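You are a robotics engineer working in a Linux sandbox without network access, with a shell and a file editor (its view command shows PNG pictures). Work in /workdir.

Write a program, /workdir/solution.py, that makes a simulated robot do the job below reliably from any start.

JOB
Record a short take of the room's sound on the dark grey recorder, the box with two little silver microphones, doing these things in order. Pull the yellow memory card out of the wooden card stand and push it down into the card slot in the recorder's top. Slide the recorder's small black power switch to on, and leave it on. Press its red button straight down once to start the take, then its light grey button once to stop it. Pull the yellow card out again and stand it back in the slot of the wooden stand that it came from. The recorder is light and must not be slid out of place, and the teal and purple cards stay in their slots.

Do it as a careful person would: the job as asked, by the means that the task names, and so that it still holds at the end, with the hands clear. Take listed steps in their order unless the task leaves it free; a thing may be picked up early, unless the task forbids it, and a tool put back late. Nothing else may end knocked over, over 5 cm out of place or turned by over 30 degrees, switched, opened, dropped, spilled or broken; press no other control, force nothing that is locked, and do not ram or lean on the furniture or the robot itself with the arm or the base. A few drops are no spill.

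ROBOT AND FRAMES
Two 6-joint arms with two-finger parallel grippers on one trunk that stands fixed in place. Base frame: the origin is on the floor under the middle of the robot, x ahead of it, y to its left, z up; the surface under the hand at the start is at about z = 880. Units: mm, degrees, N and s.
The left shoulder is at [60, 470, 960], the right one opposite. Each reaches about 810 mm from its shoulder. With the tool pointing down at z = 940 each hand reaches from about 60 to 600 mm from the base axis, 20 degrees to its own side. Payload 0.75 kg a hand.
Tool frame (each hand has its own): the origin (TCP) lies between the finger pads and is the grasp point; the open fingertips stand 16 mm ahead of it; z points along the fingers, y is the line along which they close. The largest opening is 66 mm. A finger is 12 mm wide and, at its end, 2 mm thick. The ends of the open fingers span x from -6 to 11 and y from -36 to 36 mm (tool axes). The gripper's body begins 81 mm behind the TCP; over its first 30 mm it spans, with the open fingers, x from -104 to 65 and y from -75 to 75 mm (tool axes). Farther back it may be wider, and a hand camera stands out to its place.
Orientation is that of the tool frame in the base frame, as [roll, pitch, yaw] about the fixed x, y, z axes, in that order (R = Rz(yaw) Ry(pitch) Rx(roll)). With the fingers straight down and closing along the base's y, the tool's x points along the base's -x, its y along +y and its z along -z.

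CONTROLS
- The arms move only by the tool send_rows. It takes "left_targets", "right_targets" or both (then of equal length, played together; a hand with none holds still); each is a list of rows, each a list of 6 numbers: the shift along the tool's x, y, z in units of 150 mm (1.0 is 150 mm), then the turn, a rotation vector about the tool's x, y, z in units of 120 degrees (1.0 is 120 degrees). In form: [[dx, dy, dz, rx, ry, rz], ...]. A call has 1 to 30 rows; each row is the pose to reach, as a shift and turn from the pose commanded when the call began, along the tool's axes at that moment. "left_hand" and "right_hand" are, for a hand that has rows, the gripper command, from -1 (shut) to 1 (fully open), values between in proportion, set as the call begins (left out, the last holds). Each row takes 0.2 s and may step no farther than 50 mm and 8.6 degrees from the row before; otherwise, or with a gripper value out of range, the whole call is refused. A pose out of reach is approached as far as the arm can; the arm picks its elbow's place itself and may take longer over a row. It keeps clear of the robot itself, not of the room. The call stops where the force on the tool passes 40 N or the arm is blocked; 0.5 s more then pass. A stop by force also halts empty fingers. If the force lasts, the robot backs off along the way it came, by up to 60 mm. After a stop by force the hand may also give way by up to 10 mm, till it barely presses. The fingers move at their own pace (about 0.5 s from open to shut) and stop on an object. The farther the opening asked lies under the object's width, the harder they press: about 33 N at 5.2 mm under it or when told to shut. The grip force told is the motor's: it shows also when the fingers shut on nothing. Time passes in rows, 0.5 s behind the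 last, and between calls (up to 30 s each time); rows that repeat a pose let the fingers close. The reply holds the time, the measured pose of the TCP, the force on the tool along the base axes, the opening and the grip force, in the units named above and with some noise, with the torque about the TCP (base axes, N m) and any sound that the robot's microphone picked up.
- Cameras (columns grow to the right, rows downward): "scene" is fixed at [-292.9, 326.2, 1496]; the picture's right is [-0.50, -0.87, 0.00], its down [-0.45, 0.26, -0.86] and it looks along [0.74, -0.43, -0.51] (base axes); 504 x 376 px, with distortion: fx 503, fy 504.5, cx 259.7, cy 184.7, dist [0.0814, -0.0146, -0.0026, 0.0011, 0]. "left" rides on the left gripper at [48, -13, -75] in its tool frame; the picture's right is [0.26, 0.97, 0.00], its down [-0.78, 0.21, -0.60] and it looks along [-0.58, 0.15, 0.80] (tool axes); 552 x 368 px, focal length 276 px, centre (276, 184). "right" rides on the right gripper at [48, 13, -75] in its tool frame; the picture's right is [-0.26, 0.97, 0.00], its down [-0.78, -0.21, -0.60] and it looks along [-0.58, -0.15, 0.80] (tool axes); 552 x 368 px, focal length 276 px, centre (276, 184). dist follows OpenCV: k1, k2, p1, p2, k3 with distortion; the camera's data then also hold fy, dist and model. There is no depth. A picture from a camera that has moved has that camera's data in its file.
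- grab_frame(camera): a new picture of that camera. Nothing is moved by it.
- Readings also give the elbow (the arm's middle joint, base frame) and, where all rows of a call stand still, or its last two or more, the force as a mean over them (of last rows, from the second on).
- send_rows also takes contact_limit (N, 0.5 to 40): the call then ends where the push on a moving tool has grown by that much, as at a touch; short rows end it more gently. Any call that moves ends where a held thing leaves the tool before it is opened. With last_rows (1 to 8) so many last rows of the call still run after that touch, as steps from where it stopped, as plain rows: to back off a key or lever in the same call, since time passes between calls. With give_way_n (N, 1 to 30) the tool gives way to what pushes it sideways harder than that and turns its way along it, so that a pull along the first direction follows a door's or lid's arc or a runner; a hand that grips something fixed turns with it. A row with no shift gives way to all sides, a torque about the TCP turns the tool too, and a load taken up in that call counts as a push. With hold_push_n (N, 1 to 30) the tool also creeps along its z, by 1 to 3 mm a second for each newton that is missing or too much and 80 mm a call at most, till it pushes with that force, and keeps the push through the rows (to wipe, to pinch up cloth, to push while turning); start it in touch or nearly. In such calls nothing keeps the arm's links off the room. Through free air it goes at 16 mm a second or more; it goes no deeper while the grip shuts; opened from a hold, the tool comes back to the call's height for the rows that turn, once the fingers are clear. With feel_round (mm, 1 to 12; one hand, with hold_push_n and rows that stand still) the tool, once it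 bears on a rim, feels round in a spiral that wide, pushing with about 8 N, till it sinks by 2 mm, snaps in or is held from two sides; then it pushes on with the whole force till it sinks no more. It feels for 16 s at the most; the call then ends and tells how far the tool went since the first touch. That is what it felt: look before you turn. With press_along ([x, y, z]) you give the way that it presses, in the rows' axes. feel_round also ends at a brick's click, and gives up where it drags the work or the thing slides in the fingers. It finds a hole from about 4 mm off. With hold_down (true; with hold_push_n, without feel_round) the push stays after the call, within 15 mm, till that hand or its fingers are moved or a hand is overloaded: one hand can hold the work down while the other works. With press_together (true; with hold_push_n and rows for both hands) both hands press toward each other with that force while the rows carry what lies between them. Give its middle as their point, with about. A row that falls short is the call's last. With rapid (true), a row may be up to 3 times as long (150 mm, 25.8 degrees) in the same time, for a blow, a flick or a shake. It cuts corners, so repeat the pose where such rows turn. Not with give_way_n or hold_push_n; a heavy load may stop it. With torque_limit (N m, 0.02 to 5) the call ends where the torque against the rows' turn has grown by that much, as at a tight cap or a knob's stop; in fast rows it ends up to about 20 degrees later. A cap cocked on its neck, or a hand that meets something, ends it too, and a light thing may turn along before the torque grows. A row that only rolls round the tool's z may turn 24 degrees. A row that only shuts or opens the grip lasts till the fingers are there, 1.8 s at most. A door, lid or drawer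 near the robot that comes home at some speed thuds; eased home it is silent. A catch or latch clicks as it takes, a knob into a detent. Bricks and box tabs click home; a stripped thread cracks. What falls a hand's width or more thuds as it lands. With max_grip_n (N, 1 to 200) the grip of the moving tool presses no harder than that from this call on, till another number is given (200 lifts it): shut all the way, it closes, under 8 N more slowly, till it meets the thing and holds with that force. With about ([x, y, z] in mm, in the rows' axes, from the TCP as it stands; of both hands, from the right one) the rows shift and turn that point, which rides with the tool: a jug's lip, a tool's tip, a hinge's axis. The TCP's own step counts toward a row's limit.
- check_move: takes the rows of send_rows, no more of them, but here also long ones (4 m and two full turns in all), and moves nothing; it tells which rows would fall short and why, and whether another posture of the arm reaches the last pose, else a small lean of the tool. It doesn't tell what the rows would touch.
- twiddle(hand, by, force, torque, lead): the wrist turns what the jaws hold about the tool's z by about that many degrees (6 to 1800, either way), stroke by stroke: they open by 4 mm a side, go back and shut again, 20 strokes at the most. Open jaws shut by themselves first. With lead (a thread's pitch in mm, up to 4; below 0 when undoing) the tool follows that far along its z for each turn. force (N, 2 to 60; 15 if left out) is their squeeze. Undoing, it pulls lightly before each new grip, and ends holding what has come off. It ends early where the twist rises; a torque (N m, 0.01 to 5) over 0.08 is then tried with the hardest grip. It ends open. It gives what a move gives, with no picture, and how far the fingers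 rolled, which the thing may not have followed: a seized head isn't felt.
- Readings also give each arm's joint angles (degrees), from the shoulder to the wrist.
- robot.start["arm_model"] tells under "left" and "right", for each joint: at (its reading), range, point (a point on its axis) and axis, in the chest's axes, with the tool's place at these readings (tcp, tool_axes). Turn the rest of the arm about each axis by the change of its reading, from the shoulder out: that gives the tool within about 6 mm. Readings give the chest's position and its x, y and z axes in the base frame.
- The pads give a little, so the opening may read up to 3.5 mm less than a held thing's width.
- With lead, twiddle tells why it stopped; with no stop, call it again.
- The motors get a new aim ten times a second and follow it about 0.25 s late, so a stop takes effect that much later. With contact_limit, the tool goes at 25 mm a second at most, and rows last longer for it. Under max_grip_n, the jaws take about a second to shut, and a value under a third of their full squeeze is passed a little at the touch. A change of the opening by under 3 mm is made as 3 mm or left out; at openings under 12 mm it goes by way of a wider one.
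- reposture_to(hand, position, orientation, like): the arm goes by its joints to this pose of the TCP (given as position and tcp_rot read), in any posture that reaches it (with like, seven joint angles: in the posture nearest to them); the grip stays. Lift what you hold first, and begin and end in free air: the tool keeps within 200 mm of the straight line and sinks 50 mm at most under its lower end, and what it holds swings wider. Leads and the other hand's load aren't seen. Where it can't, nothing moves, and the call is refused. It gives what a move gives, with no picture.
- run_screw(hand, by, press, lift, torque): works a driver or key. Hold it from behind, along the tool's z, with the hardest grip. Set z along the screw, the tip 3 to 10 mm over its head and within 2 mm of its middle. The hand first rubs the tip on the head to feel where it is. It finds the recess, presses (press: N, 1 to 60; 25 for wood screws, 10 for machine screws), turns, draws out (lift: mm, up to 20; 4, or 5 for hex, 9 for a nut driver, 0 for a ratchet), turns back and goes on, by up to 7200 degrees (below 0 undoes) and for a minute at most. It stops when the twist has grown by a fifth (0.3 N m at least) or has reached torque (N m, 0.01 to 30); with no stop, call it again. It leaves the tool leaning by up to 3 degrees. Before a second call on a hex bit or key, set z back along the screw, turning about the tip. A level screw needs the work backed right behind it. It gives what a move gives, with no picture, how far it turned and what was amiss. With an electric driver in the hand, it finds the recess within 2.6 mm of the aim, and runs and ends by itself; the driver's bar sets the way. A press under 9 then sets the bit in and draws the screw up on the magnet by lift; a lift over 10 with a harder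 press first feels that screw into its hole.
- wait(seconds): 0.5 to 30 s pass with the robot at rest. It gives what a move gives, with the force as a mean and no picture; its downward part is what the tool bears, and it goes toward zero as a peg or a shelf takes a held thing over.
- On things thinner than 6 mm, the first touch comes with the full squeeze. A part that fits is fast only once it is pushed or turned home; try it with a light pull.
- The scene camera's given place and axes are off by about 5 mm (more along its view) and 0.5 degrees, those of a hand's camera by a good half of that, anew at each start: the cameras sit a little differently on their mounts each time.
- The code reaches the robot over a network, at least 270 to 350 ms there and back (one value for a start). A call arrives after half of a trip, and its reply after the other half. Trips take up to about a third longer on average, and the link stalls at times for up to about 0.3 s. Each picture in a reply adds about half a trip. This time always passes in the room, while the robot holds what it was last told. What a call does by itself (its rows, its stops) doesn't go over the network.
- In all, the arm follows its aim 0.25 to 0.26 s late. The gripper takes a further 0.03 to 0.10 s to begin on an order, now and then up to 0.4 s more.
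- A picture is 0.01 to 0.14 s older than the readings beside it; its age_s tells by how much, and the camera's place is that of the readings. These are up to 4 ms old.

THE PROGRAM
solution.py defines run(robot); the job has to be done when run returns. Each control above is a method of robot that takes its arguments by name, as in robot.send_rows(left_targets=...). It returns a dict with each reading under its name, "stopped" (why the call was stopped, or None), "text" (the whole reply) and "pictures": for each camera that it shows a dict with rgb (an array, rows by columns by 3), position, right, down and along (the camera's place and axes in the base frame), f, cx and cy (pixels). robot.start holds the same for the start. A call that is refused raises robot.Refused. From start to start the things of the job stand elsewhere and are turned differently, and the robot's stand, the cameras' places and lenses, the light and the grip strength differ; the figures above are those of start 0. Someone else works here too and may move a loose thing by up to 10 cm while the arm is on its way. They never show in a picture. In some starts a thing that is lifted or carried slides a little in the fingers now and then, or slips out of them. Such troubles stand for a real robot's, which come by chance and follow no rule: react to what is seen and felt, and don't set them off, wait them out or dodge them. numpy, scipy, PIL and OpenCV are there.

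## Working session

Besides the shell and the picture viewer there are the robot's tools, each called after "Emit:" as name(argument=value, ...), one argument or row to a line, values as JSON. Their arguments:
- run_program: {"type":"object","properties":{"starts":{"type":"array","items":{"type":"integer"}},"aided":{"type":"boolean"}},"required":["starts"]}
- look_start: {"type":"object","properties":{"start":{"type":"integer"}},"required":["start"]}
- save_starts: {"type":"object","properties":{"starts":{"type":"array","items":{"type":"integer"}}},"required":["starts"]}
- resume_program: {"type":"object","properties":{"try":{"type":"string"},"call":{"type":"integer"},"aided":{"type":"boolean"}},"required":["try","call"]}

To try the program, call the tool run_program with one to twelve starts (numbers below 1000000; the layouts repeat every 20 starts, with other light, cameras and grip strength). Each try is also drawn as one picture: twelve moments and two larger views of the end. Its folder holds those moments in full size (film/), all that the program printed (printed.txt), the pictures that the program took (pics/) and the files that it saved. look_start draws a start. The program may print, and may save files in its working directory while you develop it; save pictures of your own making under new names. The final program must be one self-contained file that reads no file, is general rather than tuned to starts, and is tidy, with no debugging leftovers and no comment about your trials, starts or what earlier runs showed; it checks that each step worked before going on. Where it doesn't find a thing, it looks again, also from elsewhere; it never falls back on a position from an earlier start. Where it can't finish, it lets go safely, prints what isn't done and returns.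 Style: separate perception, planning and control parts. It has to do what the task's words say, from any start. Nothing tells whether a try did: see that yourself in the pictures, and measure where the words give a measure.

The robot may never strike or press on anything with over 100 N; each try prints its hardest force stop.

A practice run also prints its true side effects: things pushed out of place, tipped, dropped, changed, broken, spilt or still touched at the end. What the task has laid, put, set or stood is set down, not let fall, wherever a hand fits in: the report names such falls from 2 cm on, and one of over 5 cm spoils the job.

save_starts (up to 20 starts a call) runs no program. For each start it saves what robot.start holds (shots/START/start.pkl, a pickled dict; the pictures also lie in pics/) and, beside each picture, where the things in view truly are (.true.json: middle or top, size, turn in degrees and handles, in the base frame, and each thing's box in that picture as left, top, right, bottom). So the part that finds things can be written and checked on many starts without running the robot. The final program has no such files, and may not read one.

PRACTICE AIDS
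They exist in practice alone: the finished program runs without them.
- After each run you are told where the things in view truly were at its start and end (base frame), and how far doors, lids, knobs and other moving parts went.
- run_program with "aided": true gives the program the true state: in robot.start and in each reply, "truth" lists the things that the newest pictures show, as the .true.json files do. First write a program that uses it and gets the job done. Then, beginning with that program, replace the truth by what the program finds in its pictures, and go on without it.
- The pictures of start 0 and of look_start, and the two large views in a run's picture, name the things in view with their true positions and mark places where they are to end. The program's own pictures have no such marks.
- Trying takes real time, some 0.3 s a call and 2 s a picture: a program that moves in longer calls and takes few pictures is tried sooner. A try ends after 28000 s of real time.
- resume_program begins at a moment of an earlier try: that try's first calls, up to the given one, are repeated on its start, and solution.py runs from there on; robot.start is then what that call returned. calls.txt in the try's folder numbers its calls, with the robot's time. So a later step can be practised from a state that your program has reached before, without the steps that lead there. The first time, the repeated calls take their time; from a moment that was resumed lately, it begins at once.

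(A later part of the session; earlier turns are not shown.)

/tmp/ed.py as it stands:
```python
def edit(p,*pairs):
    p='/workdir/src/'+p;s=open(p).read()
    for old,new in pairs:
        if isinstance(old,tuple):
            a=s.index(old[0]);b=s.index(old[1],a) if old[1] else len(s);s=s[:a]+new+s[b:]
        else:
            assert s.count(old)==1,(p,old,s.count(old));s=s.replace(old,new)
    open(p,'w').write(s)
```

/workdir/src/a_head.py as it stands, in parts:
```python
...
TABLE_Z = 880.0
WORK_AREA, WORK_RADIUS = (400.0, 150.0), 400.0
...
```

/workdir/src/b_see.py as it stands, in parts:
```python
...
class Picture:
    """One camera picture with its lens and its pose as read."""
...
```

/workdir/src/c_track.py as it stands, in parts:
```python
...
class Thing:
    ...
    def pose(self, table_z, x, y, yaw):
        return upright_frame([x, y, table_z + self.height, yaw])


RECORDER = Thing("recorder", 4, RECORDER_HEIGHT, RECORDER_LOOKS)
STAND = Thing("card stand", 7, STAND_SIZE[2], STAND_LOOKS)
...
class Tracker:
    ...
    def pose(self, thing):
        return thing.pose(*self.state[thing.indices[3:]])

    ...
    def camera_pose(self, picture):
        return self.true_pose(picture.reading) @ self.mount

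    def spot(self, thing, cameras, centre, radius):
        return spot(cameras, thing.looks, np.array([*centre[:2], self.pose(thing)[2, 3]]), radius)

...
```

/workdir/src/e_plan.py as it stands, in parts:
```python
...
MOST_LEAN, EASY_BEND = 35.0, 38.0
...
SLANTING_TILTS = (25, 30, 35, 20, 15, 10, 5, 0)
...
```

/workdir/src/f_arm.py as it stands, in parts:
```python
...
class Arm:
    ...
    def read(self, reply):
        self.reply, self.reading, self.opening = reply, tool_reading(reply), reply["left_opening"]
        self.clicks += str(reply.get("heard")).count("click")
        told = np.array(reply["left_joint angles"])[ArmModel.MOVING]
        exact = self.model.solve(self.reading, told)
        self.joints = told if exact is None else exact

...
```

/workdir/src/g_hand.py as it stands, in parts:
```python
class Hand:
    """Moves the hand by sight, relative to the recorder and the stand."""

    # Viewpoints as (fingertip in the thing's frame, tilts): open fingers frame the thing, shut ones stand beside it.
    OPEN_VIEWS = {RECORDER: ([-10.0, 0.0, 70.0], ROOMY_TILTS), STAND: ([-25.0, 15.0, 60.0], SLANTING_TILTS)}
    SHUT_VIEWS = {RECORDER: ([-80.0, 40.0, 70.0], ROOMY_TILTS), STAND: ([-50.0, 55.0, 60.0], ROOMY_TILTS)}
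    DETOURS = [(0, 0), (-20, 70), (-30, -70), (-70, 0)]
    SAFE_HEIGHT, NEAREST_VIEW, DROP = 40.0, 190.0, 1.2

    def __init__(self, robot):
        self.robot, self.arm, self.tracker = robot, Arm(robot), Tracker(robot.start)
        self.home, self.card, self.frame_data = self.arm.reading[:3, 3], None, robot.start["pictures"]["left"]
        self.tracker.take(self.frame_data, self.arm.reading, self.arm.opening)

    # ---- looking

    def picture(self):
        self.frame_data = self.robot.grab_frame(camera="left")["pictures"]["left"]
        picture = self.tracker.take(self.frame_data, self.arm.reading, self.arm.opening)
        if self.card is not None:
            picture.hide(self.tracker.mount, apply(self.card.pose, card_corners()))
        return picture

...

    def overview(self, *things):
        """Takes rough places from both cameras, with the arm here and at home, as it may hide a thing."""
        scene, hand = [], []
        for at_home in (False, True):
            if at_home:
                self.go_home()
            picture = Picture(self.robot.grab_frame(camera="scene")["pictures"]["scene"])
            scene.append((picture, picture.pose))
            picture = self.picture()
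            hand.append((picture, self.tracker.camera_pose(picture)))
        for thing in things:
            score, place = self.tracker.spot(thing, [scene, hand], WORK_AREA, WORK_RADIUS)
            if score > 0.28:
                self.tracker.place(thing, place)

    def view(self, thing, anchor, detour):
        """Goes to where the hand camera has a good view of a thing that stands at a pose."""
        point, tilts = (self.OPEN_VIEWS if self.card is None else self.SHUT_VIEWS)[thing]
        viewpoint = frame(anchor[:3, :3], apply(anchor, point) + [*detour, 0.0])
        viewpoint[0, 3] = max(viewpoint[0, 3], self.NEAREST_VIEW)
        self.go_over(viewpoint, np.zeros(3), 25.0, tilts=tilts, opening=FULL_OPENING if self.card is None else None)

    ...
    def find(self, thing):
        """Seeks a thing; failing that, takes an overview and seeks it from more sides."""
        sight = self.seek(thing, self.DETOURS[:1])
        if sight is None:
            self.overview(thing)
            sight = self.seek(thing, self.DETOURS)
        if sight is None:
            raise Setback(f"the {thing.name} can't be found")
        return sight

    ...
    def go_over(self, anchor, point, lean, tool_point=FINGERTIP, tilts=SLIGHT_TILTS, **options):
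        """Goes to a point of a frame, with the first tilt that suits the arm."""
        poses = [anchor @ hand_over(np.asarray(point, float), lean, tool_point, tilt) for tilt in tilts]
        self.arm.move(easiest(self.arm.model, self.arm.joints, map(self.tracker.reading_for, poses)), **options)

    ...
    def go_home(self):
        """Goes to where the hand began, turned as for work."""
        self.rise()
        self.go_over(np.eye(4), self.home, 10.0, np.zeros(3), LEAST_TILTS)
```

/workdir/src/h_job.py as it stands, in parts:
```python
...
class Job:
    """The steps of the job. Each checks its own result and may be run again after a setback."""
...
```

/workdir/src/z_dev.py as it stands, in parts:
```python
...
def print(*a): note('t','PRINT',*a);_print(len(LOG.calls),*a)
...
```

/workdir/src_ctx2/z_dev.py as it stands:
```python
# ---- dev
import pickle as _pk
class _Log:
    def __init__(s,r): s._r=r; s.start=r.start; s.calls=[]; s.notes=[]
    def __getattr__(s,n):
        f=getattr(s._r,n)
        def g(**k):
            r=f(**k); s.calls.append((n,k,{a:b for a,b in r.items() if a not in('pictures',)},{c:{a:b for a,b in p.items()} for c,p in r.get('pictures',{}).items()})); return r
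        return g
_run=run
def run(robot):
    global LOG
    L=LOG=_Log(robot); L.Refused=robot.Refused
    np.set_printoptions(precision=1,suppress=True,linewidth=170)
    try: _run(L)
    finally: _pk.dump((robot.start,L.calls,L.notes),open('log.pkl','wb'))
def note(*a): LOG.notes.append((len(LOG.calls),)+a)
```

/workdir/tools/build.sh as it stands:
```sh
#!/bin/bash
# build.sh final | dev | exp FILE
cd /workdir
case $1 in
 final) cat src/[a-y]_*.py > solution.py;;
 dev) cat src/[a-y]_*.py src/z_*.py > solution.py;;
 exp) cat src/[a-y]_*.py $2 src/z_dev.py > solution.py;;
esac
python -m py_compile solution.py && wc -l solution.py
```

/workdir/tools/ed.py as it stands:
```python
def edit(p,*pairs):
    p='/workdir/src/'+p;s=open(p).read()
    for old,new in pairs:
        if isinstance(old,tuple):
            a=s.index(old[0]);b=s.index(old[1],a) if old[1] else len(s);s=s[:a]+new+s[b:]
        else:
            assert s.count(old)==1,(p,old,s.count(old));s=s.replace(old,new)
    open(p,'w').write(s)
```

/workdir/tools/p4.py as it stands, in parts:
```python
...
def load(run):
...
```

```bash
cd /workdir; ls runs/036_start2016/pics | head -12; python - <<'E'
import cv2,glob,numpy as np
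d='runs/036_start2016/pics/'
S=sorted(glob.glob(d+'*_scene.png'))[:3];H=sorted(glob.glob(d+'*_left.png'))[:4]
ims=[cv2.resize(cv2.imread(f),(552,368)) for f in S[1:3]+H[1:3]]
cv2.imwrite('/tmp/v.png',np.vstack([np.hstack(ims[:2]),np.hstack(ims[2:])]))
E
python - <<'E'
import json,glob
for s in range(20):
    f=glob.glob(f'/workdir/shots/{s}/**/*scene.true.json',recursive=True)[0]
    t=json.load(open(f))
    if s==0: print(str(t)[:1500])
E
```

```text
000_left.json
000_left.png
000_right.json
000_right.png
000_scene.json
000_scene.png
001_scene.json
001_scene.png
002_left.json
002_left.png
005_scene.json
005_scene.png
{'time_s': 0.0, 'things': [{'name': 'memory card', 'centre': [424.0, 95.0, 902.0], 'size': [24.0, 2.0, 32.0], 'yaw': -90.0, 'tilt': 0, 'foot_top_z': [886.0, 918.0], 'box': [174, 247, 188, 261]}, {'name': "recorder's card slot", 'top': [469.0, 175.0, 906.0], 'size': [26.0, 4.0], 'yaw': -90.0}, {'name': 'recorder power switch', 'centre': [410.0, 170.0, 923.0], 'moves': 'slides', 'axis': [1.0, 0.0, 0.0], 'now': 0.0, 'shut_open': [0.0, 12.0], 'box': [139, 262, 146, 269]}, {'name': "recorder's red button", 'centre': [416.0, 285.0, 920.0], 'moves': 'slides', 'axis': [0.0, 0.0, -1.0], 'now': -0.0, 'shut_open': [0.0, 2.0], 'box': [64, 282, 83, 295]}, {'name': "recorder's grey button", 'centre': [416.0, 240.0, 920.0], 'moves': 'slides', 'axis': [0.0, 0.0, -1.0], 'now': -0.0, 'shut_open': [0.0, 2.0], 'box': [93, 273, 111, 285]}, {'name': "card stand's left slot", 'top': [424.0, 95.0, 886.0], 'size': [26.0, 4.0], 'yaw': -90.0}, {'name': 'aux channel fader', 'centre': [315.0, -458.0, 939.0], 'moves': 'slides', 'axis': [0.99, 0.04, 0.14], 'now': -0.0, 'shut_open': [0.0, 56.0], 'box': [438, 183, 448, 191]}, {'name': 'effects channel fader', 'centre': [317.0, -489.0, 939.0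], 'moves': 'slides', 'axis': [0.99, 0.04, 0.14], 'now': -0.0, 'shut_open': [0.0, 56.0], 'box': [449, 179, 458, 187]}, {'name': 'computer channel fader', 'centre': [314.0, -427.0, 939.0], 'moves': 'slides', 'axis': [0.99, 0.04, 0.14], 'now': -0.0, 'shut_open': [0.0, 56.0], 'box': [428, 187, 438, 195]}, {'name': 'keys chann
```

View /tmp/v.png

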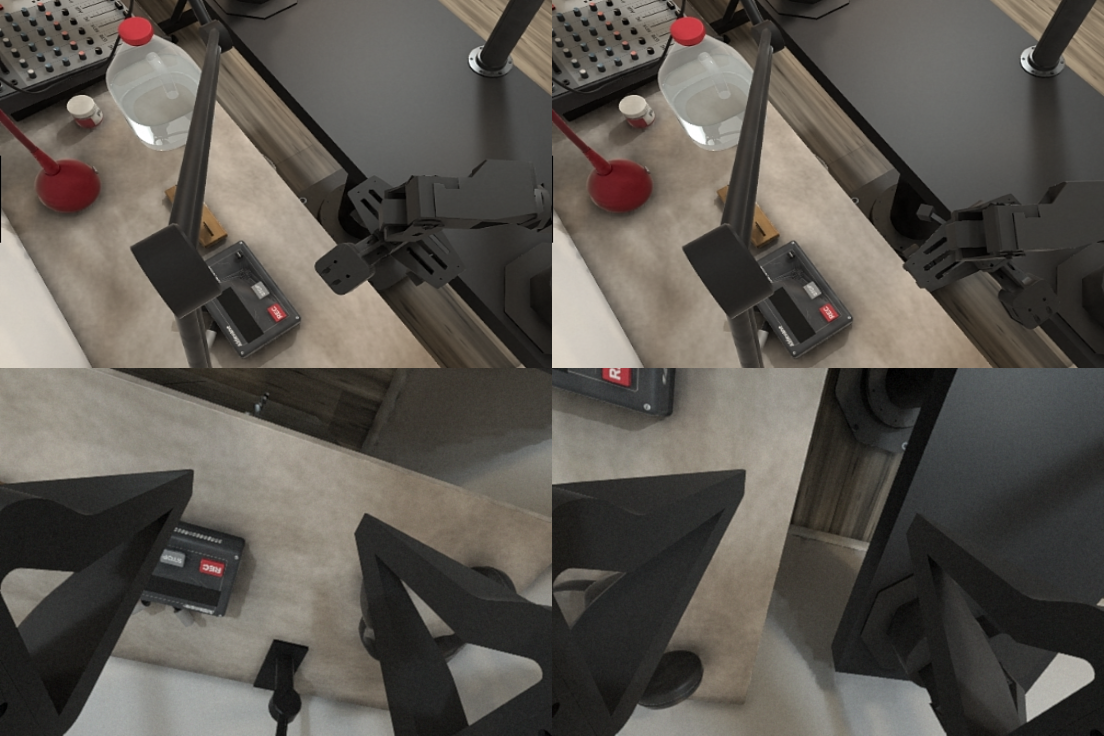

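```bash
cd /workdir; python - <<'E'
import json,glob,pickle
for s in range(20):
    T={}
    for f in glob.glob(f'/workdir/shots/{s}/**/*.true.json',recursive=True)+[g for k in (20,40,60,80) for g in glob.glob(f'/workdir/shots/{s+k}/**/*.true.json',recursive=True)]:
        for t in json.load(open(f))['things']: T[t['name']]=t.get('centre',t.get('top'))
    st=pickle.load(open(f'shots/{s}/start.pkl','rb'))
    if s==0: print(list(T))
    print(s,T.get('memory card'),T.get("recorder's red button"),st['left_position'],[ (k,v) for k,v in T.items() if any(w in k for w in ('jug','lamp','boom','mic','head','cup'))])
E
cat tools/exp6.py; cat tools/dv.py; cat tools/sum.py
```

```text
['memory card', "recorder's card slot", 'recorder power switch', "recorder's red button", "recorder's grey button", "card stand's left slot", 'aux channel fader', 'effects channel fader', 'computer channel fader', 'keys channel fader', 'main fader', 'aux pan knob', 'effects pan knob', 'guitar channel fader', 'computer pan knob', 'keys pan knob']
0 [424.0, 95.0, 902.0] [416.0, 285.0, 920.0] [318.0, 272.4, 1093.6] []
1 [443.0, 45.0, 902.0] [435.0, 235.0, 920.0] [360.5, 294.0, 1092.6] []
2 [276.0, 45.0, 902.0] [268.0, 235.0, 920.0] [332.2, 422.2, 1119.6] []
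3 [435.0, 45.0, 902.0] [427.0, 235.0, 920.0] [329.6, 258.6, 1092.3] []
4 [476.0, 45.0, 902.0] [468.0, 235.0, 920.0] [310.8, 280.4, 1166.8] [('microphone channel fader', [360.0, -384.0, 939.0])]
5 [359.0, 45.0, 902.0] [351.0, 235.0, 920.0] [283.7, 212.7, 1129.6] [('headphones', [490.0, 520.0, 917.0])]
6 [370.0, 111.0, 902.0] [362.0, 301.0, 920.0] [312.0, 461.8, 1133.8] [('headphones', [440.0, 520.0, 917.0])]
7 [543.0, 45.0, 902.0] [535.0, 235.0, 920.0] [394.1, 331.7, 1092.9] [('headphones', [490.0, 520.0, 917.0]), ('microphone channel fader', [360.0, -384.0, 939.0])]
8 [436.0, 45.0, 902.0] [428.0, 235.0, 920.0] [321.0, 268.0, 1093.1] [('headphones', [440.0, 520.0, 917.0])]
9 [370.0, 115.0, 902.0] [362.0, 305.0, 920.0] [262.4, 326.0, 1179.9] []
10 [320.0, 110.0, 902.0] [312.0, 300.0, 920.0] [321.7, 470.0, 1150.9] []
11 [500.0, 45.0, 902.0] [492.0, 235.0, 920.0] [301.5, 185.9, 1092.4] [('water jug', [312.0, -214.0, 1010.0]), ('red desk lamp', [535.0, -262.0, 1063.0]), ('desk lamp button', [482.0, -170.0, 902.0]), ('microphone cable', [373.0, -345.0, 1023.0]), ('headphones', [390.0, 520.0, 917.0])]
12 [452.0, 45.0, 902.0] [444.0, 235.0, 920.0] [346.0, 234.7, 1092.7] [('microphone channel fader', [360.0, -384.0, 939.0]), ('headphones', [490.0, 520.0, 917.0])]
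13 [462.0, 45.0, 902.0] [454.0, 235.0, 920.0] [333.4, 253.3, 1093.3] []
14 [370.0, 159.0, 902.0] [362.0, 349.0, 920.0] [359.5, 418.1, 1093.8] []
15 [487.0, 95.0, 902.0] [479.0, 285.0, 920.0] [312.6, 278.2, 1153.5] []
16 [484.0, 45.0, 902.0] [476.0, 235.0, 920.0] [407.1, 350.8, 1092.8] [('headphones', [490.0, 520.0, 917.0]), ('microphone channel fader', [360.0, -384.0, 939.0])]
17 [526.0, 45.0, 902.0] [518.0, 235.0, 920.0] [340.4, 242.9, 1093.0] []
18 [488.0, 95.0, 902.0] [480.0, 285.0, 920.0] [334.1, 332.7, 1114.3] []
19 [281.0, 45.0, 902.0] [273.0, 235.0, 920.0] [387.1, 373.6, 1092.6] []


_attempt=Job.attempt
def _att(self,thing,step,*a):
    if step.__name__!='yellow_slot':
        rng=np.random.default_rng(int(self.arm.reply['clock']*10))
        while True:
            an=rng.uniform(0,6.3);d=rng.uniform(20,100)*np.array([np.cos(an),np.sin(an)])
            if d[0]<25: break
        d=np.r_[d,rng.uniform(-15,15)];self.tracker.state[thing.own]+=d
        print('FAKE',step.__name__,d.round())
    return _attempt(self,thing,step,*a)
Job.attempt=_att
import sys,pickle,glob,time
sys.path.insert(0,'tools')
exec(''.join(open(f).read() for f in sorted(glob.glob('src/[a-y]_*.py'))))
np.set_printoptions(precision=2,suppress=True,linewidth=170)
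def loadrun(run): return pickle.load(open(glob.glob('runs/'+run+'*')[0]+'/log.pkl','rb'))
def gam(a,g=.7): return (255*(np.clip(a,0,255)/255.)**g).astype(np.uint8)
def lookat(run,call):
    s,calls,notes=run
    n=[n for n in notes if n[0]==call and n[1]=='look'][-1]
    K=Tracker(s);K.state=n[2].copy();K.mount=n[3];K.mount_quality=1;K.last_reading=n[4];K.empty_slot={STAND:next((a for a in STAND_SLOTS if n[8] is not None and (a==n[8]).all()),None),RECORDER:None if n[8] is not None and n[9] is None else RECORDER_SLOT};P=K.take(calls[call-1][3]['left'],n[4],n[5])
    if n[9] is not None: P.hide(K.mount,apply(n[9],card_corners()))
    return K,P,(STAND if n[6] else RECORDER)
def fitpic(run,call,box=(0,0,552,368),sc=1):
    K,P,th=lookat(run,call);v=K.view(th,P);E=recorder_edges(K.empty_slot[th]) if th is RECORDER else stand_edges(v[:3,3],K.empty_slot[th])
    P.rgb=P.rgb*(.75+.25*P.clear[...,None]);im=overlay(P,[(v,E)],box,sc);cv2.putText(im,str(call),(4,16),0,.55,(0,255,255),2);return im
def overlay(P,items,box=(0,0,552,368),sc=2,g=.7,reach=3):
    im=cv2.resize(gam(P.rgb[box[1]:box[3],box[0]:box[2]],g),None,fx=sc,fy=sc,interpolation=cv2.INTER_CUBIC)
    for pose,E in items:
        S=EdgeSearch(P,pose,E,reach);px,ok=S.peaks();e=((px-S.pixels)*S.normal).sum(1)
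        for p,o,d,v in zip(S.pixels,ok,e,S.visible):
            if v: cv2.circle(im,tuple(np.round((p+.5-box[:2])*sc-.5).astype(int)),1,(0,255,0) if o and abs(d)<.8 else (0,200,255) if o else (255,0,0),-1)
    return im
def save(ims,cols):
    ims=list(ims);h=max(i.shape[0] for i in ims);w=max(i.shape[1] for i in ims);ims=[np.pad(i,((0,h-i.shape[0]),(0,w-i.shape[1]),(0,0))) for i in ims]
    while len(ims)%cols: ims.append(ims[0]*0)
    cv2.imwrite('pics/a.png',np.vstack([np.hstack(ims[i:i+cols]) for i in range(0,len(ims),cols)])[:,:,::-1])
# sum.py RUNGLOB : clicks, reads
import sys,pickle,glob,numpy as np
for d in sorted(glob.glob('runs/'+sys.argv[1]+'*')):
    if not glob.glob(d+'/log.pkl'): continue
    s,c,n=pickle.load(open(d+'/log.pkl','rb'));T=[x for x in n if x[1]=='t']
    print(d[5:],'heard',[(i,x[2]['heard']) for i,x in enumerate(c,1) if x[2].get('heard')],'sw',[x[3] for x in T if x[2]=='switch_travel'],'like',[x[3] for x in T if x[2]=='likeness'],'yel',[x[3] for x in T if x[2]=='yellow_share'],'minagree',min(x[6][2] for x in T if x[2]=='refine' and x[4]=='main' and x[5]),'mount',[x[3] for x in T if x[2]=='calib'][-1:])
```

```bash
cd /workdir; python - <<'E'
import json,glob,pickle
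for s in range(20):
    T={}
    for k in (0,20,40,60,80):
      for f in glob.glob(f'/workdir/shots/{s+k}/**/*.true.json',recursive=True):
        for t in json.load(open(f))['things']: T[t['name']]=t.get('centre',t.get('top'))
    print(s,T.get('memory card'),T.get('aux channel fader'),T.get('main fader'),T.get('keys channel fader'))
E
ls tools
```

```text
0 [424.0, 95.0, 902.0] [315.0, -458.0, 939.0] [319.0, -550.0, 939.0] [313.0, -396.0, 939.0]
1 [443.0, 45.0, 902.0] None [319.0, -600.0, 939.0] None
2 [276.0, 45.0, 902.0] None None None
3 [435.0, 45.0, 902.0] None None None
4 [476.0, 45.0, 902.0] [365.0, -508.0, 939.0] [369.0, -600.0, 939.0] [363.0, -446.0, 939.0]
5 [359.0, 45.0, 902.0] [365.0, -508.0, 939.0] [369.0, -600.0, 939.0] [363.0, -446.0, 939.0]
6 [370.0, 111.0, 902.0] None [319.0, -600.0, 939.0] None
7 [543.0, 45.0, 902.0] [365.0, -508.0, 939.0] [369.0, -600.0, 939.0] [363.0, -446.0, 939.0]
8 [436.0, 45.0, 902.0] None None None
9 [370.0, 115.0, 902.0] None [319.0, -600.0, 939.0] None
10 [320.0, 110.0, 902.0] None None None
11 [500.0, 45.0, 902.0] None None None
12 [452.0, 45.0, 902.0] [365.0, -508.0, 939.0] [369.0, -600.0, 939.0] [363.0, -446.0, 939.0]
13 [462.0, 45.0, 902.0] None None None
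14 [370.0, 159.0, 902.0] [315.0, -458.0, 939.0] [319.0, -550.0, 939.0] [313.0, -396.0, 939.0]
15 [487.0, 95.0, 902.0] [265.0, -458.0, 939.0] [269.0, -550.0, 939.0] [263.0, -396.0, 939.0]
16 [484.0, 45.0, 902.0] [365.0, -508.0, 939.0] [369.0, -600.0, 939.0] [363.0, -446.0, 939.0]
17 [526.0, 45.0, 902.0] None [319.0, -600.0, 939.0] None
18 [488.0, 95.0, 902.0] [265.0, -458.0, 939.0] [269.0, -550.0, 939.0] [263.0, -396.0, 939.0]
19 [281.0, 45.0, 902.0] None None None
build.sh
calib_fing.py
calib_rec.py
calls.py
cardpic.py
cards.py
cardtest.py
clicks.py
common.py
dv.py
ed.py
entry.py
exp1.py
exp10.py
exp2.py
exp3.py
exp4.py
exp5.py
exp6.py
exp7.py
exp8.py
exp9.py
exp_arm.py
final_v1.py
final_v2.py
fing.pkl
fit0.py
fp.py
groups.py
home.py
jt.py
kin.py
mounts.py
mouth.py
moved.py
over.py
p2.py
p3.py
p4.py
p5.py
p6.py
path.py
pinch.py
plot.py
poses002.pkl
reloc.py
replay.py
right.py
sc.py
scene_all.py
scene_end.py
sheet.py
show.py
stiff.py
sum.py
t2.py
t3.py
t4.py
t_fing.py
tr.sh
trace.py
wrong.py
```

```bash
cd /workdir; python - <<'E'
exec(open('tools/ed.py').read())
s=open('src/g_hand.py').read()
a=s.index('    def overview(self');b=s.index('    def view(self')
s=s[:a]+'''    def both_sights(self):
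        """New pictures of the scene camera and the hand camera, each with its pose."""
        scene, hand = Picture(self.robot.grab_frame(camera="scene")["pictures"]["scene"]), self.picture()
        return (scene, scene.pose), (hand, self.tracker.camera_pose(hand))

    def overview(self, *things, thorough=False):
        """Takes rough places from both cameras: here and at home, and in case of doubt from the lookouts too."""
        def spots():
            return [self.tracker.spot(thing, zip(*sights), WORK_AREA, WORK_RADIUS) for thing in things]

        sights = [self.both_sights()]
        self.go_home()
        sights.append(self.both_sights())
        if thorough or min(score for score, _ in spots()) < self.SURE_SCORE:
            for lookout in self.LOOKOUTS:
                self.go_over(np.eye(4), lookout, MOST_LEAN, tilts=SLANTING_TILTS)
                sights.append(self.both_sights())
        for thing, (score, place) in zip(things, spots()):
            if score > self.LEAST_SCORE:
                self.tracker.place(thing, place)

'''+s[b:]
s=s.replace('''    SAFE_HEIGHT, NEAREST_VIEW''','''    LOOKOUTS = [(WORK_AREA[0] - 80.0, WORK_AREA[1] + aside, TABLE_Z + 110.0) for aside in (100.0, 0.0, -100.0)]
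    LEAST_SCORE, SURE_SCORE = 0.28, 0.65
    SAFE_HEIGHT, NEAREST_VIEW''')
s=s.replace('self.overview(thing)\n','self.overview(thing, thorough=True)\n')
open('src/g_hand.py','w').write(s)
open('tools/exp11.py','w').write('''

def _steps(self):
    def f():
        self.hand.overview(RECORDER,STAND,thorough=True)
        print(self.tracker.state[4:].round())
    return [('x',f)]
Job.steps=_steps
''')
E
tools/build.sh exp tools/exp11.py
```

```text
1288 solution.py
```

Emit:
run_program(
  starts=[2016,1007,1011,1002,1014,1018],
  aided=true,
)

```text
start 2016: the program ran to its end; ended at 25 s after 15 calls; force stops 0; side effects: none; picture: runs/037_start2016/film.png
truly, at the start (base frame, mm): memory card middle [484.0, 45.0, 902.0], turned -90.0 degrees; recorder power switch middle [470.0, 120.0, 923.0], slid to 0.0 (shut 0.0, open 12.0); recorder's red button middle [476.0, 235.0, 920.0], slid to -0.0 (shut 0.0, open 2.0); recorder's grey button middle [476.0, 190.0, 920.0], slid to -0.0 (shut 0.0, open 2.0); card stand's left slot top [484.0, 45.0, 886.0], turned -90.0 degrees; effects channel fader middle [367.0, -539.0, 939.0], slid to -0.0 (shut 0.0, open 56.0); aux channel fader middle [365.0, -508.0, 939.0], slid to -0.0 (shut 0.0, open 56.0); main fader middle [369.0, -600.0, 939.0], slid to -0.0 (shut 0.0, open 56.0); computer channel fader middle [364.0, -477.0, 939.0], slid to -0.0 (shut 0.0, open 56.0); keys channel fader middle [363.0, -446.0, 939.0], slid to -0.0 (shut 0.0, open 56.0); guitar channel fader middle [361.0, -415.0, 939.0], slid to -0.0 (shut 0.0, open 56.0); effects pan knob middle [460.0, -535.0, 951.0], turned to 135.0 degrees (shut 0.0, open 270.0); aux pan knob middle [458.0, -504.0, 951.0], turned to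 135.0 degrees (shut 0.0, open 270.0); computer pan knob middle [457.0, -473.0, 951.0], turned to 135.0 degrees (shut 0.0, open 270.0); desk recorder middle [528.0, 180.0, 899.0], turned -90.0 degrees; microphone channel fader middle [360.0, -384.0, 939.0], slid to -0.0 (shut 0.0, open 56.0)
truly, at the end (base frame, mm): memory card middle [484.0, 45.0, 902.0], turned -90.0 degrees; recorder power switch middle [470.0, 120.0, 923.0], slid to 0.0 (shut 0.0, open 12.0); recorder's red button middle [476.0, 235.0, 920.0], slid to -0.0 (shut 0.0, open 2.0); recorder's grey button middle [476.0, 190.0, 920.0], slid to -0.0 (shut 0.0, open 2.0); card stand's left slot top [484.0, 45.0, 886.0], turned -90.0 degrees; effects channel fader middle [367.0, -539.0, 939.0], slid to -0.0 (shut 0.0, open 56.0); aux channel fader middle [365.0, -508.0, 939.0], slid to -0.0 (shut 0.0, open 56.0); main fader middle [369.0, -600.0, 939.0], slid to -0.0 (shut 0.0, open 56.0); computer channel fader middle [364.0, -477.0, 939.0], slid to -0.0 (shut 0.0, open 56.0); keys channel fader middle [363.0, -446.0, 939.0], slid to -0.0 (shut 0.0, open 56.0); guitar channel fader middle [361.0, -415.0, 939.0], slid to -0.0 (shut 0.0, open 56.0); effects pan knob middle [460.0, -535.0, 951.0], turned to 135.0 degrees (shut 0.0, open 270.0); aux pan knob middle [458.0, -504.0, 951.0], turned to 135.0 degrees (shut 0.0, open 270.0); computer pan knob middle [457.0, -473.0, 951.0], turned to 135.0 degrees (shut 0.0, open 270.0); microphone channel fader middle [360.0, -384.0, 939.0], slid to -0.0 (shut 0.0, open 56.0); desk recorder middle [528.0, 180.0, 899.0], turned -90.0 degrees
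truly, parts that move: recorder power switch slides from 0 (shut) to 12 (open) mm: 0 at the start, 0 to 0 on the way, 0 at the end; recorder's red button slides from 0 (shut) to 2 (open) mm: -0 at the start, -0 to -0 on the way, -0 at the end; recorder's grey button slides from 0 (shut) to 2 (open) mm: -0 at the start, -0 to -0 on the way, -0 at the end; effects channel fader slides from 0 (shut) to 56 (open) mm: -0 at the start, -0 to -0 on the way, -0 at the end; aux channel fader slides from 0 (shut) to 56 (open) mm: -0 at the start, -0 to -0 on the way, -0 at the end; main fader slides from 0 (shut) to 56 (open) mm: -0 at the start, -0 to -0 on the way, -0 at the end; computer channel fader slides from 0 (shut) to 56 (open) mm: -0 at the start, -0 to -0 on the way, -0 at the end; keys channel fader slides from 0 (shut) to 56 (open) mm: -0 at the start, -0 to -0 on the way, -0 at the end
14 [501. 182.   0. 477.  11.   0.]
14 The take is recorded and the yellow card is back in the stand.

start 1007: the program ran to its end; ended at 26 s after 15 calls; force stops 0; side effects: none; picture: runs/037_start1007/film.png
truly, at the start (base frame, mm): recorder's card slot top [588.0, 125.0, 906.0], turned -90.0 degrees; recorder's red button middle [535.0, 235.0, 920.0], slid to -0.0 (shut 0.0, open 2.0); recorder's grey button middle [535.0, 190.0, 920.0], slid to -0.0 (shut 0.0, open 2.0); card stand's left slot top [543.0, 45.0, 886.0], turned -90.0 degrees; effects channel fader middle [367.0, -539.0, 939.0], slid to -0.0 (shut 0.0, open 56.0); aux channel fader middle [365.0, -508.0, 939.0], slid to -0.0 (shut 0.0, open 56.0); main fader middle [369.0, -600.0, 939.0], slid to -0.0 (shut 0.0, open 56.0); computer channel fader middle [364.0, -477.0,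 939.0], slid to -0.0 (shut 0.0, open 56.0); keys channel fader middle [363.0, -446.0, 939.0], slid to -0.0 (shut 0.0, open 56.0); guitar channel fader middle [361.0, -415.0, 939.0], slid to -0.0 (shut 0.0, open 56.0); effects pan knob middle [460.0, -535.0, 951.0], turned to 135.0 degrees (shut 0.0, open 270.0); aux pan knob middle [458.0, -504.0, 951.0], turned to 135.0 degrees (shut 0.0, open 270.0); computer pan knob middle [457.0, -473.0, 951.0], turned to 135.0 degrees (shut 0.0, open 270.0); microphone channel fader middle [360.0, -384.0, 939.0], slid to -0.0 (shut 0.0, open 56.0); effects send knob middle [490.0, -534.0, 957.0], turned to 135.0 degrees (shut 0.0, open 270.0); aux send knob middle [489.0, -503.0, 957.0], turned to 135.0 degrees (shut 0.0, open 270.0)
truly, at the end (base frame, mm): memory card middle [543.0, 45.0, 902.0], turned -90.0 degrees; recorder's card slot top [588.0, 125.0, 906.0], turned -90.0 degrees; recorder's red button middle [535.0, 235.0, 920.0], slid to -0.0 (shut 0.0, open 2.0); recorder's grey button middle [535.0, 190.0, 920.0], slid to -0.0 (shut 0.0, open 2.0); card stand's left slot top [543.0, 45.0, 886.0], turned -90.0 degrees; effects channel fader middle [367.0, -539.0, 939.0], slid to -0.0 (shut 0.0, open 56.0); aux channel fader middle [365.0, -508.0, 939.0], slid to -0.0 (shut 0.0, open 56.0); main fader middle [369.0, -600.0, 939.0], slid to -0.0 (shut 0.0, open 56.0); computer channel fader middle [364.0, -477.0, 939.0], slid to -0.0 (shut 0.0, open 56.0); keys channel fader middle [363.0, -446.0, 939.0], slid to -0.0 (shut 0.0, open 56.0); guitar channel fader middle [361.0, -415.0, 939.0], slid to -0.0 (shut 0.0, open 56.0); effects pan knob middle [460.0, -535.0, 951.0], turned to 135.0 degrees (shut 0.0, open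 270.0); aux pan knob middle [458.0, -504.0, 951.0], turned to 135.0 degrees (shut 0.0, open 270.0); computer pan knob middle [457.0, -473.0, 951.0], turned to 135.0 degrees (shut 0.0, open 270.0); microphone channel fader middle [360.0, -384.0, 939.0], slid to -0.0 (shut 0.0, open 56.0); effects send knob middle [490.0, -534.0, 957.0], turned to 135.0 degrees (shut 0.0, open 270.0)
truly, parts that move: recorder's red button slides from 0 (shut) to 2 (open) mm: -0 at the start, -0 to -0 on the way, -0 at the end; recorder's grey button slides from 0 (shut) to 2 (open) mm: -0 at the start, -0 to -0 on the way, -0 at the end; effects channel fader slides from 0 (shut) to 56 (open) mm: -0 at the start, -0 to -0 on the way, -0 at the end; aux channel fader slides from 0 (shut) to 56 (open) mm: -0 at the start, -0 to -0 on the way, -0 at the end; main fader slides from 0 (shut) to 56 (open) mm: -0 at the start, -0 to -0 on the way, -0 at the end; computer channel fader slides from 0 (shut) to 56 (open) mm: -0 at the start, -0 to -0 on the way, -0 at the end; keys channel fader slides from 0 (shut) to 56 (open) mm: -0 at the start, -0 to -0 on the way, -0 at the end; guitar channel fader slides from 0 (shut) to 56 (open) mm: -0 at the start, -0 to -0 on the way, -0 at the end
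14 [567. 182.   0. 531.  14. -30.]
14 The take is recorded and the yellow card is back in the stand.

start 1011: the program ran to its end; ended at 25 s after 15 calls; force stops 0; side effects: none; picture: runs/037_start1011/film.png
truly, at the start (base frame, mm): memory card middle [500.0, 45.0, 902.0], turned -90.0 degrees; recorder's card slot top [545.0, 125.0, 906.0], turned -90.0 degrees; recorder power switch middle [486.0, 120.0, 923.0], slid to 0.0 (shut 0.0, open 12.0); recorder's red button middle [492.0, 235.0, 920.0], slid to -0.0 (shut 0.0, open 2.0); recorder's grey button middle [492.0, 190.0, 920.0], slid to -0.0 (shut 0.0, open 2.0); card stand's left slot top [500.0, 45.0, 886.0], turned -90.0 degrees; lid middle [380.0, -744.0, 1058.0], turned -68.0 degrees; guitar lead middle [520.0, -459.0, 1152.0]; phones knob middle [416.0, -596.0, 960.0], turned to 60.0 degrees (shut 0.0, open 270.0); effects send knob middle [390.0, -534.0, 957.0], turned to 135.0 degrees (shut 0.0, open 270.0); effects bass knob middle [421.0, -532.0, 961.0], turned to 135.0 degrees (shut 0.0, open 270.0); mixer power switch middle [456.0, -598.0, 964.0], slid to -0.0 (shut 0.0, open 12.0); phantom power switch middle [454.0, -566.0, 964.0], slid to -0.0 (shut 0.0, open 12.0); effects treble knob middle [452.0, -531.0, 966.0], turned to 135.0 degrees (shut 0.0, open 270.0); effects pan knob middle [360.0, -535.0, 951.0], turned to 135.0 degrees (shut 0.0, open 270.0); aux send knob middle [389.0, -503.0, 957.0], turned to 135.0 degrees (shut 0.0, open 270.0)
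truly, at the end (base frame, mm): memory card middle [500.0, 45.0, 902.0], turned -90.0 degrees; recorder's card slot top [545.0, 125.0, 906.0], turned -90.0 degrees; recorder power switch middle [486.0, 120.0, 923.0], slid to 0.0 (shut 0.0, open 12.0); recorder's red button middle [492.0, 235.0, 920.0], slid to -0.0 (shut 0.0, open 2.0); recorder's grey button middle [492.0, 190.0, 920.0], slid to -0.0 (shut 0.0, open 2.0); card stand's left slot top [500.0, 45.0, 886.0], turned -90.0 degrees; lid middle [380.0, -744.0, 1058.0], turned -68.0 degrees; guitar lead middle [520.0, -459.0, 1152.0]; phones knob middle [416.0, -596.0, 960.0], turned to 60.0 degrees (shut 0.0, open 270.0); effects send knob middle [390.0, -534.0, 957.0], turned to 135.0 degrees (shut 0.0, open 270.0); effects bass knob middle [421.0, -532.0, 961.0], turned to 135.0 degrees (shut 0.0, open 270.0); mixer power switch middle [456.0, -598.0, 964.0], slid to -0.0 (shut 0.0, open 12.0); phantom power switch middle [454.0, -566.0, 964.0], slid to -0.0 (shut 0.0, open 12.0); effects treble knob middle [452.0, -531.0, 966.0], turned to 135.0 degrees (shut 0.0, open 270.0); effects pan knob middle [360.0, -535.0, 951.0], turned to 135.0 degrees (shut 0.0, open 270.0); aux send knob middle [389.0, -503.0, 957.0], turned to 135.0 degrees (shut 0.0, open 270.0)
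truly, parts that move: recorder power switch slides from 0 (shut) to 12 (open) mm: 0 at the start, 0 to 0 on the way, 0 at the end; recorder's red button slides from 0 (shut) to 2 (open) mm: -0 at the start, -0 to -0 on the way, -0 at the end; recorder's grey button slides from 0 (shut) to 2 (open) mm: -0 at the start, -0 to -0 on the way, -0 at the end; phones knob turns from 0 (shut) to 270 (open) degrees: 60 at the start, 60 to 60 on the way, 60 at the end; effects send knob turns from 0 (shut) to 270 (open) degrees: 135 at the start, 135 to 135 on the way, 135 at the end; effects bass knob turns from 0 (shut) to 270 (open) degrees: 135 at the start, 135 to 135 on the way, 135 at the end; mixer power switch slides from 0 (shut) to 12 (open) mm: -0 at the start, -0 to -0 on the way, -0 at the end; phantom power switch slides from 0 (shut) to 12 (open) mm: -0 at the start, -0 to -0 on the way, -0 at the end
14 [516. 167.   0. 492.  14.   0.]
14 The take is recorded and the yellow card is back in the stand.

start 1002: the program ran to its end; ended at 29 s after 15 calls; force stops 0; side effects: none; picture: runs/037_start1002/film.png
truly, at the start (base frame, mm): memory card middle [276.0, 45.0, 902.0], turned -90.0 degrees; recorder's card slot top [321.0, 125.0, 906.0], turned -90.0 degrees; recorder power switch middle [262.0, 120.0, 923.0], slid to 0.0 (shut 0.0, open 12.0); recorder's red button middle [268.0, 235.0, 920.0], slid to -0.0 (shut 0.0, open 2.0); recorder's grey button middle [268.0, 190.0, 920.0], slid to -0.0 (shut 0.0, open 2.0); card stand's left slot top [276.0, 45.0, 886.0], turned -90.0 degrees; lid middle [380.0, -744.0, 1058.0], turned -68.0 degrees; guitar lead middle [520.0, -459.0, 1152.0]; phones knob middle [416.0, -596.0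, 960.0], turned to 60.0 degrees (shut 0.0, open 270.0); effects send knob middle [390.0, -534.0, 957.0], turned to 135.0 degrees (shut 0.0, open 270.0); effects bass knob middle [421.0, -532.0, 961.0], turned to 135.0 degrees (shut 0.0, open 270.0); phantom power switch middle [454.0, -566.0, 964.0], slid to -0.0 (shut 0.0, open 12.0); mixer power switch middle [456.0, -598.0, 964.0], slid to -0.0 (shut 0.0, open 12.0); effects treble knob middle [452.0, -531.0, 966.0], turned to 135.0 degrees (shut 0.0, open 270.0); effects pan knob middle [360.0, -535.0, 951.0], turned to 135.0 degrees (shut 0.0, open 270.0); headphones middle [390.0, 520.0, 917.0], turned -70.0 degrees
truly, at the end (base frame, mm): memory card middle [276.0, 45.0, 902.0], turned -90.0 degrees; recorder's card slot top [321.0, 125.0, 906.0], turned -90.0 degrees; recorder power switch middle [262.0, 120.0, 923.0], slid to 0.0 (shut 0.0, open 12.0); recorder's red button middle [268.0, 235.0, 920.0], slid to -0.0 (shut 0.0, open 2.0); recorder's grey button middle [268.0, 190.0, 920.0], slid to -0.0 (shut 0.0, open 2.0); card stand's left slot top [276.0, 45.0, 886.0], turned -90.0 degrees; lid middle [380.0, -744.0, 1058.0], turned -68.0 degrees; guitar lead middle [520.0, -459.0, 1152.0]; phones knob middle [416.0, -596.0, 960.0], turned to 60.0 degrees (shut 0.0, open 270.0); effects send knob middle [390.0, -534.0, 957.0], turned to 135.0 degrees (shut 0.0, open 270.0); effects bass knob middle [421.0, -532.0, 961.0], turned to 135.0 degrees (shut 0.0, open 270.0); phantom power switch middle [454.0, -566.0, 964.0], slid to -0.0 (shut 0.0, open 12.0); mixer power switch middle [456.0, -598.0, 964.0], slid to -0.0 (shut 0.0, open 12.0); effects treble knob middle [452.0, -531.0, 966.0], turned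 to 135.0 degrees (shut 0.0, open 270.0); effects pan knob middle [360.0, -535.0, 951.0], turned to 135.0 degrees (shut 0.0, open 270.0); aux send knob middle [389.0, -503.0, 957.0], turned to 135.0 degrees (shut 0.0, open 270.0)
truly, parts that move: recorder power switch slides from 0 (shut) to 12 (open) mm: 0 at the start, 0 to 0 on the way, 0 at the end; recorder's red button slides from 0 (shut) to 2 (open) mm: -0 at the start, -0 to -0 on the way, -0 at the end; recorder's grey button slides from 0 (shut) to 2 (open) mm: -0 at the start, -0 to -0 on the way, -0 at the end; phones knob turns from 0 (shut) to 270 (open) degrees: 60 at the start, 60 to 60 on the way, 60 at the end; effects send knob turns from 0 (shut) to 270 (open) degrees: 135 at the start, 135 to 135 on the way, 135 at the end; effects bass knob turns from 0 (shut) to 270 (open) degrees: 135 at the start, 135 to 135 on the way, 135 at the end; phantom power switch slides from 0 (shut) to 12 (open) mm: -0 at the start, -0 to -0 on the way, -0 at the end; mixer power switch slides from 0 (shut) to 12 (open) mm: -0 at the start, -0 to -0 on the way, -0 at the end
14 [300. 182.  10. 270.  -1.   0.]
14 The take is recorded and the yellow card is back in the stand.

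start 1014: the program ran to its end; ended at 30 s after 15 calls; force stops 0; side effects: none; picture: runs/037_start1014/film.png
truly, at the start (base frame, mm): memory card middle [370.0, 159.0, 902.0], turned -90.0 degrees; recorder's card slot top [415.0, 239.0, 906.0], turned -90.0 degrees; recorder power switch middle [356.0, 234.0, 923.0], slid to 0.0 (shut 0.0, open 12.0); recorder's red button middle [362.0, 349.0, 920.0], slid to -0.0 (shut 0.0, open 2.0); recorder's grey button middle [362.0, 304.0, 920.0], slid to -0.0 (shut 0.0, open 2.0); card stand's left slot top [370.0, 159.0, 886.0], turned -90.0 degrees; aux channel fader middle [315.0, -458.0, 939.0], slid to -0.0 (shut 0.0, open 56.0); effects channel fader middle [317.0, -489.0, 939.0], slid to -0.0 (shut 0.0, open 56.0); computer channel fader middle [314.0, -427.0, 939.0], slid to -0.0 (shut 0.0, open 56.0); keys channel fader middle [313.0, -396.0, 939.0], slid to -0.0 (shut 0.0, open 56.0); main fader middle [319.0, -550.0, 939.0], slid to -0.0 (shut 0.0, open 56.0); aux pan knob middle [408.0, -454.0, 951.0], turned to 135.0 degrees (shut 0.0, open 270.0); guitar channel fader middle [311.0, -365.0, 939.0], slid to -0.0 (shut 0.0, open 56.0); effects pan knob middle [410.0, -485.0, 951.0], turned to 135.0 degrees (shut 0.0, open 270.0); computer pan knob middle [407.0, -423.0, 951.0], turned to 135.0 degrees (shut 0.0, open 270.0); keys pan knob middle [406.0, -392.0, 951.0], turned to 135.0 degrees (shut 0.0, open 270.0)
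truly, at the end (base frame, mm): memory card middle [370.0, 159.0, 902.0], turned -90.0 degrees; recorder's card slot top [415.0, 239.0, 906.0], turned -90.0 degrees; recorder power switch middle [356.0, 234.0, 923.0], slid to 0.0 (shut 0.0, open 12.0); recorder's red button middle [362.0, 349.0, 920.0], slid to -0.0 (shut 0.0, open 2.0); recorder's grey button middle [362.0, 304.0, 920.0], slid to -0.0 (shut 0.0, open 2.0); card stand's left slot top [370.0, 159.0, 886.0], turned -90.0 degrees; aux channel fader middle [315.0, -458.0, 939.0], slid to -0.0 (shut 0.0, open 56.0); effects channel fader middle [317.0, -489.0, 939.0], slid to -0.0 (shut 0.0, open 56.0); computer channel fader middle [314.0, -427.0, 939.0], slid to -0.0 (shut 0.0, open 56.0); keys channel fader middle [313.0, -396.0, 939.0], slid to -0.0 (shut 0.0, open 56.0); main fader middle [319.0, -550.0, 939.0], slid to -0.0 (shut 0.0, open 56.0); aux pan knob middle [408.0, -454.0, 951.0], turned to 135.0 degrees (shut 0.0, open 270.0); guitar channel fader middle [311.0, -365.0, 939.0], slid to -0.0 (shut 0.0, open 56.0); effects pan knob middle [410.0, -485.0, 951.0], turned to 135.0 degrees (shut 0.0, open 270.0); computer pan knob middle [407.0, -423.0, 951.0], turned to 135.0 degrees (shut 0.0, open 270.0); keys pan knob middle [406.0, -392.0, 951.0], turned to 135.0 degrees (shut 0.0, open 270.0)
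truly, parts that move: recorder power switch slides from 0 (shut) to 12 (open) mm: 0 at the start, 0 to 0 on the way, 0 at the end; recorder's red button slides from 0 (shut) to 2 (open) mm: -0 at the start, -0 to -0 on the way, -0 at the end; recorder's grey button slides from 0 (shut) to 2 (open) mm: -0 at the start, -0 to -0 on the way, -0 at the end; aux channel fader slides from 0 (shut) to 56 (open) mm: -0 at the start, -0 to -0 on the way, -0 at the end; effects channel fader slides from 0 (shut) to 56 (open) mm: -0 at the start, -0 to -0 on the way, -0 at the end; computer channel fader slides from 0 (shut) to 56 (open) mm: -0 at the start, -0 to -0 on the way, -0 at the end; keys channel fader slides from 0 (shut) to 56 (open) mm: -0 at the start, -0 to -0 on the way, -0 at the end; main fader slides from 0 (shut) to 56 (open) mm: -0 at the start, -0 to -0 on the way, -0 at the end
14 [384. 293.   0. 345. 113.   0.]
14 The take is recorded and the yellow card is back in the stand.

start 1018: the program ran to its end; ended at 27 s after 15 calls; force stops 0; side effects: none; picture: runs/037_start1018/film.png
truly, at the start (base frame, mm): memory card middle [488.0, 95.0, 902.0], turned -90.0 degrees; recorder's card slot top [533.0, 175.0, 906.0], turned -90.0 degrees; recorder power switch middle [474.0, 170.0, 923.0], slid to 0.0 (shut 0.0, open 12.0); recorder's red button middle [480.0, 285.0, 920.0], slid to -0.0 (shut 0.0, open 2.0); recorder's grey button middle [480.0, 240.0, 920.0], slid to -0.0 (shut 0.0, open 2.0); card stand's left slot top [488.0, 95.0, 886.0], turned -90.0 degrees; aux channel fader middle [265.0, -458.0, 939.0], slid to -0.0 (shut 0.0, open 56.0); aux pan knob middle [358.0, -454.0, 951.0], turned to 135.0 degrees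 (shut 0.0, open 270.0); effects channel fader middle [267.0, -489.0, 939.0], slid to -0.0 (shut 0.0, open 56.0); effects pan knob middle [360.0, -485.0, 951.0], turned to 135.0 degrees (shut 0.0, open 270.0); computer channel fader middle [264.0, -427.0, 939.0], slid to -0.0 (shut 0.0, open 56.0); computer pan knob middle [357.0, -423.0, 951.0], turned to 135.0 degrees (shut 0.0, open 270.0); aux send knob middle [389.0, -453.0, 957.0], turned to 135.0 degrees (shut 0.0, open 270.0); effects send knob middle [390.0, -484.0, 957.0], turned to 135.0 degrees (shut 0.0, open 270.0); keys channel fader middle [263.0, -396.0, 939.0], slid to -0.0 (shut 0.0, open 56.0); computer send knob middle [387.0, -422.0, 957.0], turned to 135.0 degrees (shut 0.0, open 270.0)
truly, at the end (base frame, mm): recorder's card slot top [533.0, 175.0, 906.0], turned -90.0 degrees; recorder power switch middle [474.0, 170.0, 923.0], slid to 0.0 (shut 0.0, open 12.0); recorder's red button middle [480.0, 285.0, 920.0], slid to -0.0 (shut 0.0, open 2.0); recorder's grey button middle [480.0, 240.0, 920.0], slid to -0.0 (shut 0.0, open 2.0); aux channel fader middle [265.0, -458.0, 939.0], slid to -0.0 (shut 0.0, open 56.0); aux pan knob middle [358.0, -454.0, 951.0], turned to 135.0 degrees (shut 0.0, open 270.0); effects channel fader middle [267.0, -489.0, 939.0], slid to -0.0 (shut 0.0, open 56.0); effects pan knob middle [360.0, -485.0, 951.0], turned to 135.0 degrees (shut 0.0, open 270.0); computer channel fader middle [264.0, -427.0, 939.0], slid to -0.0 (shut 0.0, open 56.0); computer pan knob middle [357.0, -423.0, 951.0], turned to 135.0 degrees (shut 0.0, open 270.0); aux send knob middle [389.0, -453.0, 957.0], turned to 135.0 degrees (shut 0.0, open 270.0); effects send knob middle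 [390.0, -484.0, 957.0], turned to 135.0 degrees (shut 0.0, open 270.0); keys channel fader middle [263.0, -396.0, 939.0], slid to -0.0 (shut 0.0, open 56.0); computer send knob middle [387.0, -422.0, 957.0], turned to 135.0 degrees (shut 0.0, open 270.0); main fader middle [269.0, -550.0, 939.0], slid to -0.0 (shut 0.0, open 56.0); keys send knob middle [386.0, -391.0, 957.0], turned to 135.0 degrees (shut 0.0, open 270.0)
truly, parts that move: recorder power switch slides from 0 (shut) to 12 (open) mm: 0 at the start, 0 to 0 on the way, 0 at the end; recorder's red button slides from 0 (shut) to 2 (open) mm: -0 at the start, -0 to -0 on the way, -0 at the end; recorder's grey button slides from 0 (shut) to 2 (open) mm: -0 at the start, -0 to -0 on the way, -0 at the end; aux channel fader slides from 0 (shut) to 56 (open) mm: -0 at the start, -0 to -0 on the way, -0 at the end; aux pan knob turns from 0 (shut) to 270 (open) degrees: 135 at the start, 135 to 135 on the way, 135 at the end; effects channel fader slides from 0 (shut) to 56 (open) mm: -0 at the start, -0 to -0 on the way, -0 at the end; effects pan knob turns from 0 (shut) to 270 (open) degrees: 135 at the start, 135 to 135 on the way, 135 at the end; computer channel fader slides from 0 (shut) to 56 (open) mm: -0 at the start, -0 to -0 on the way, -0 at the end
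14 [510. 224.   0. 480.  53.   0.]
14 The take is recorded and the yellow card is back in the stand.
```

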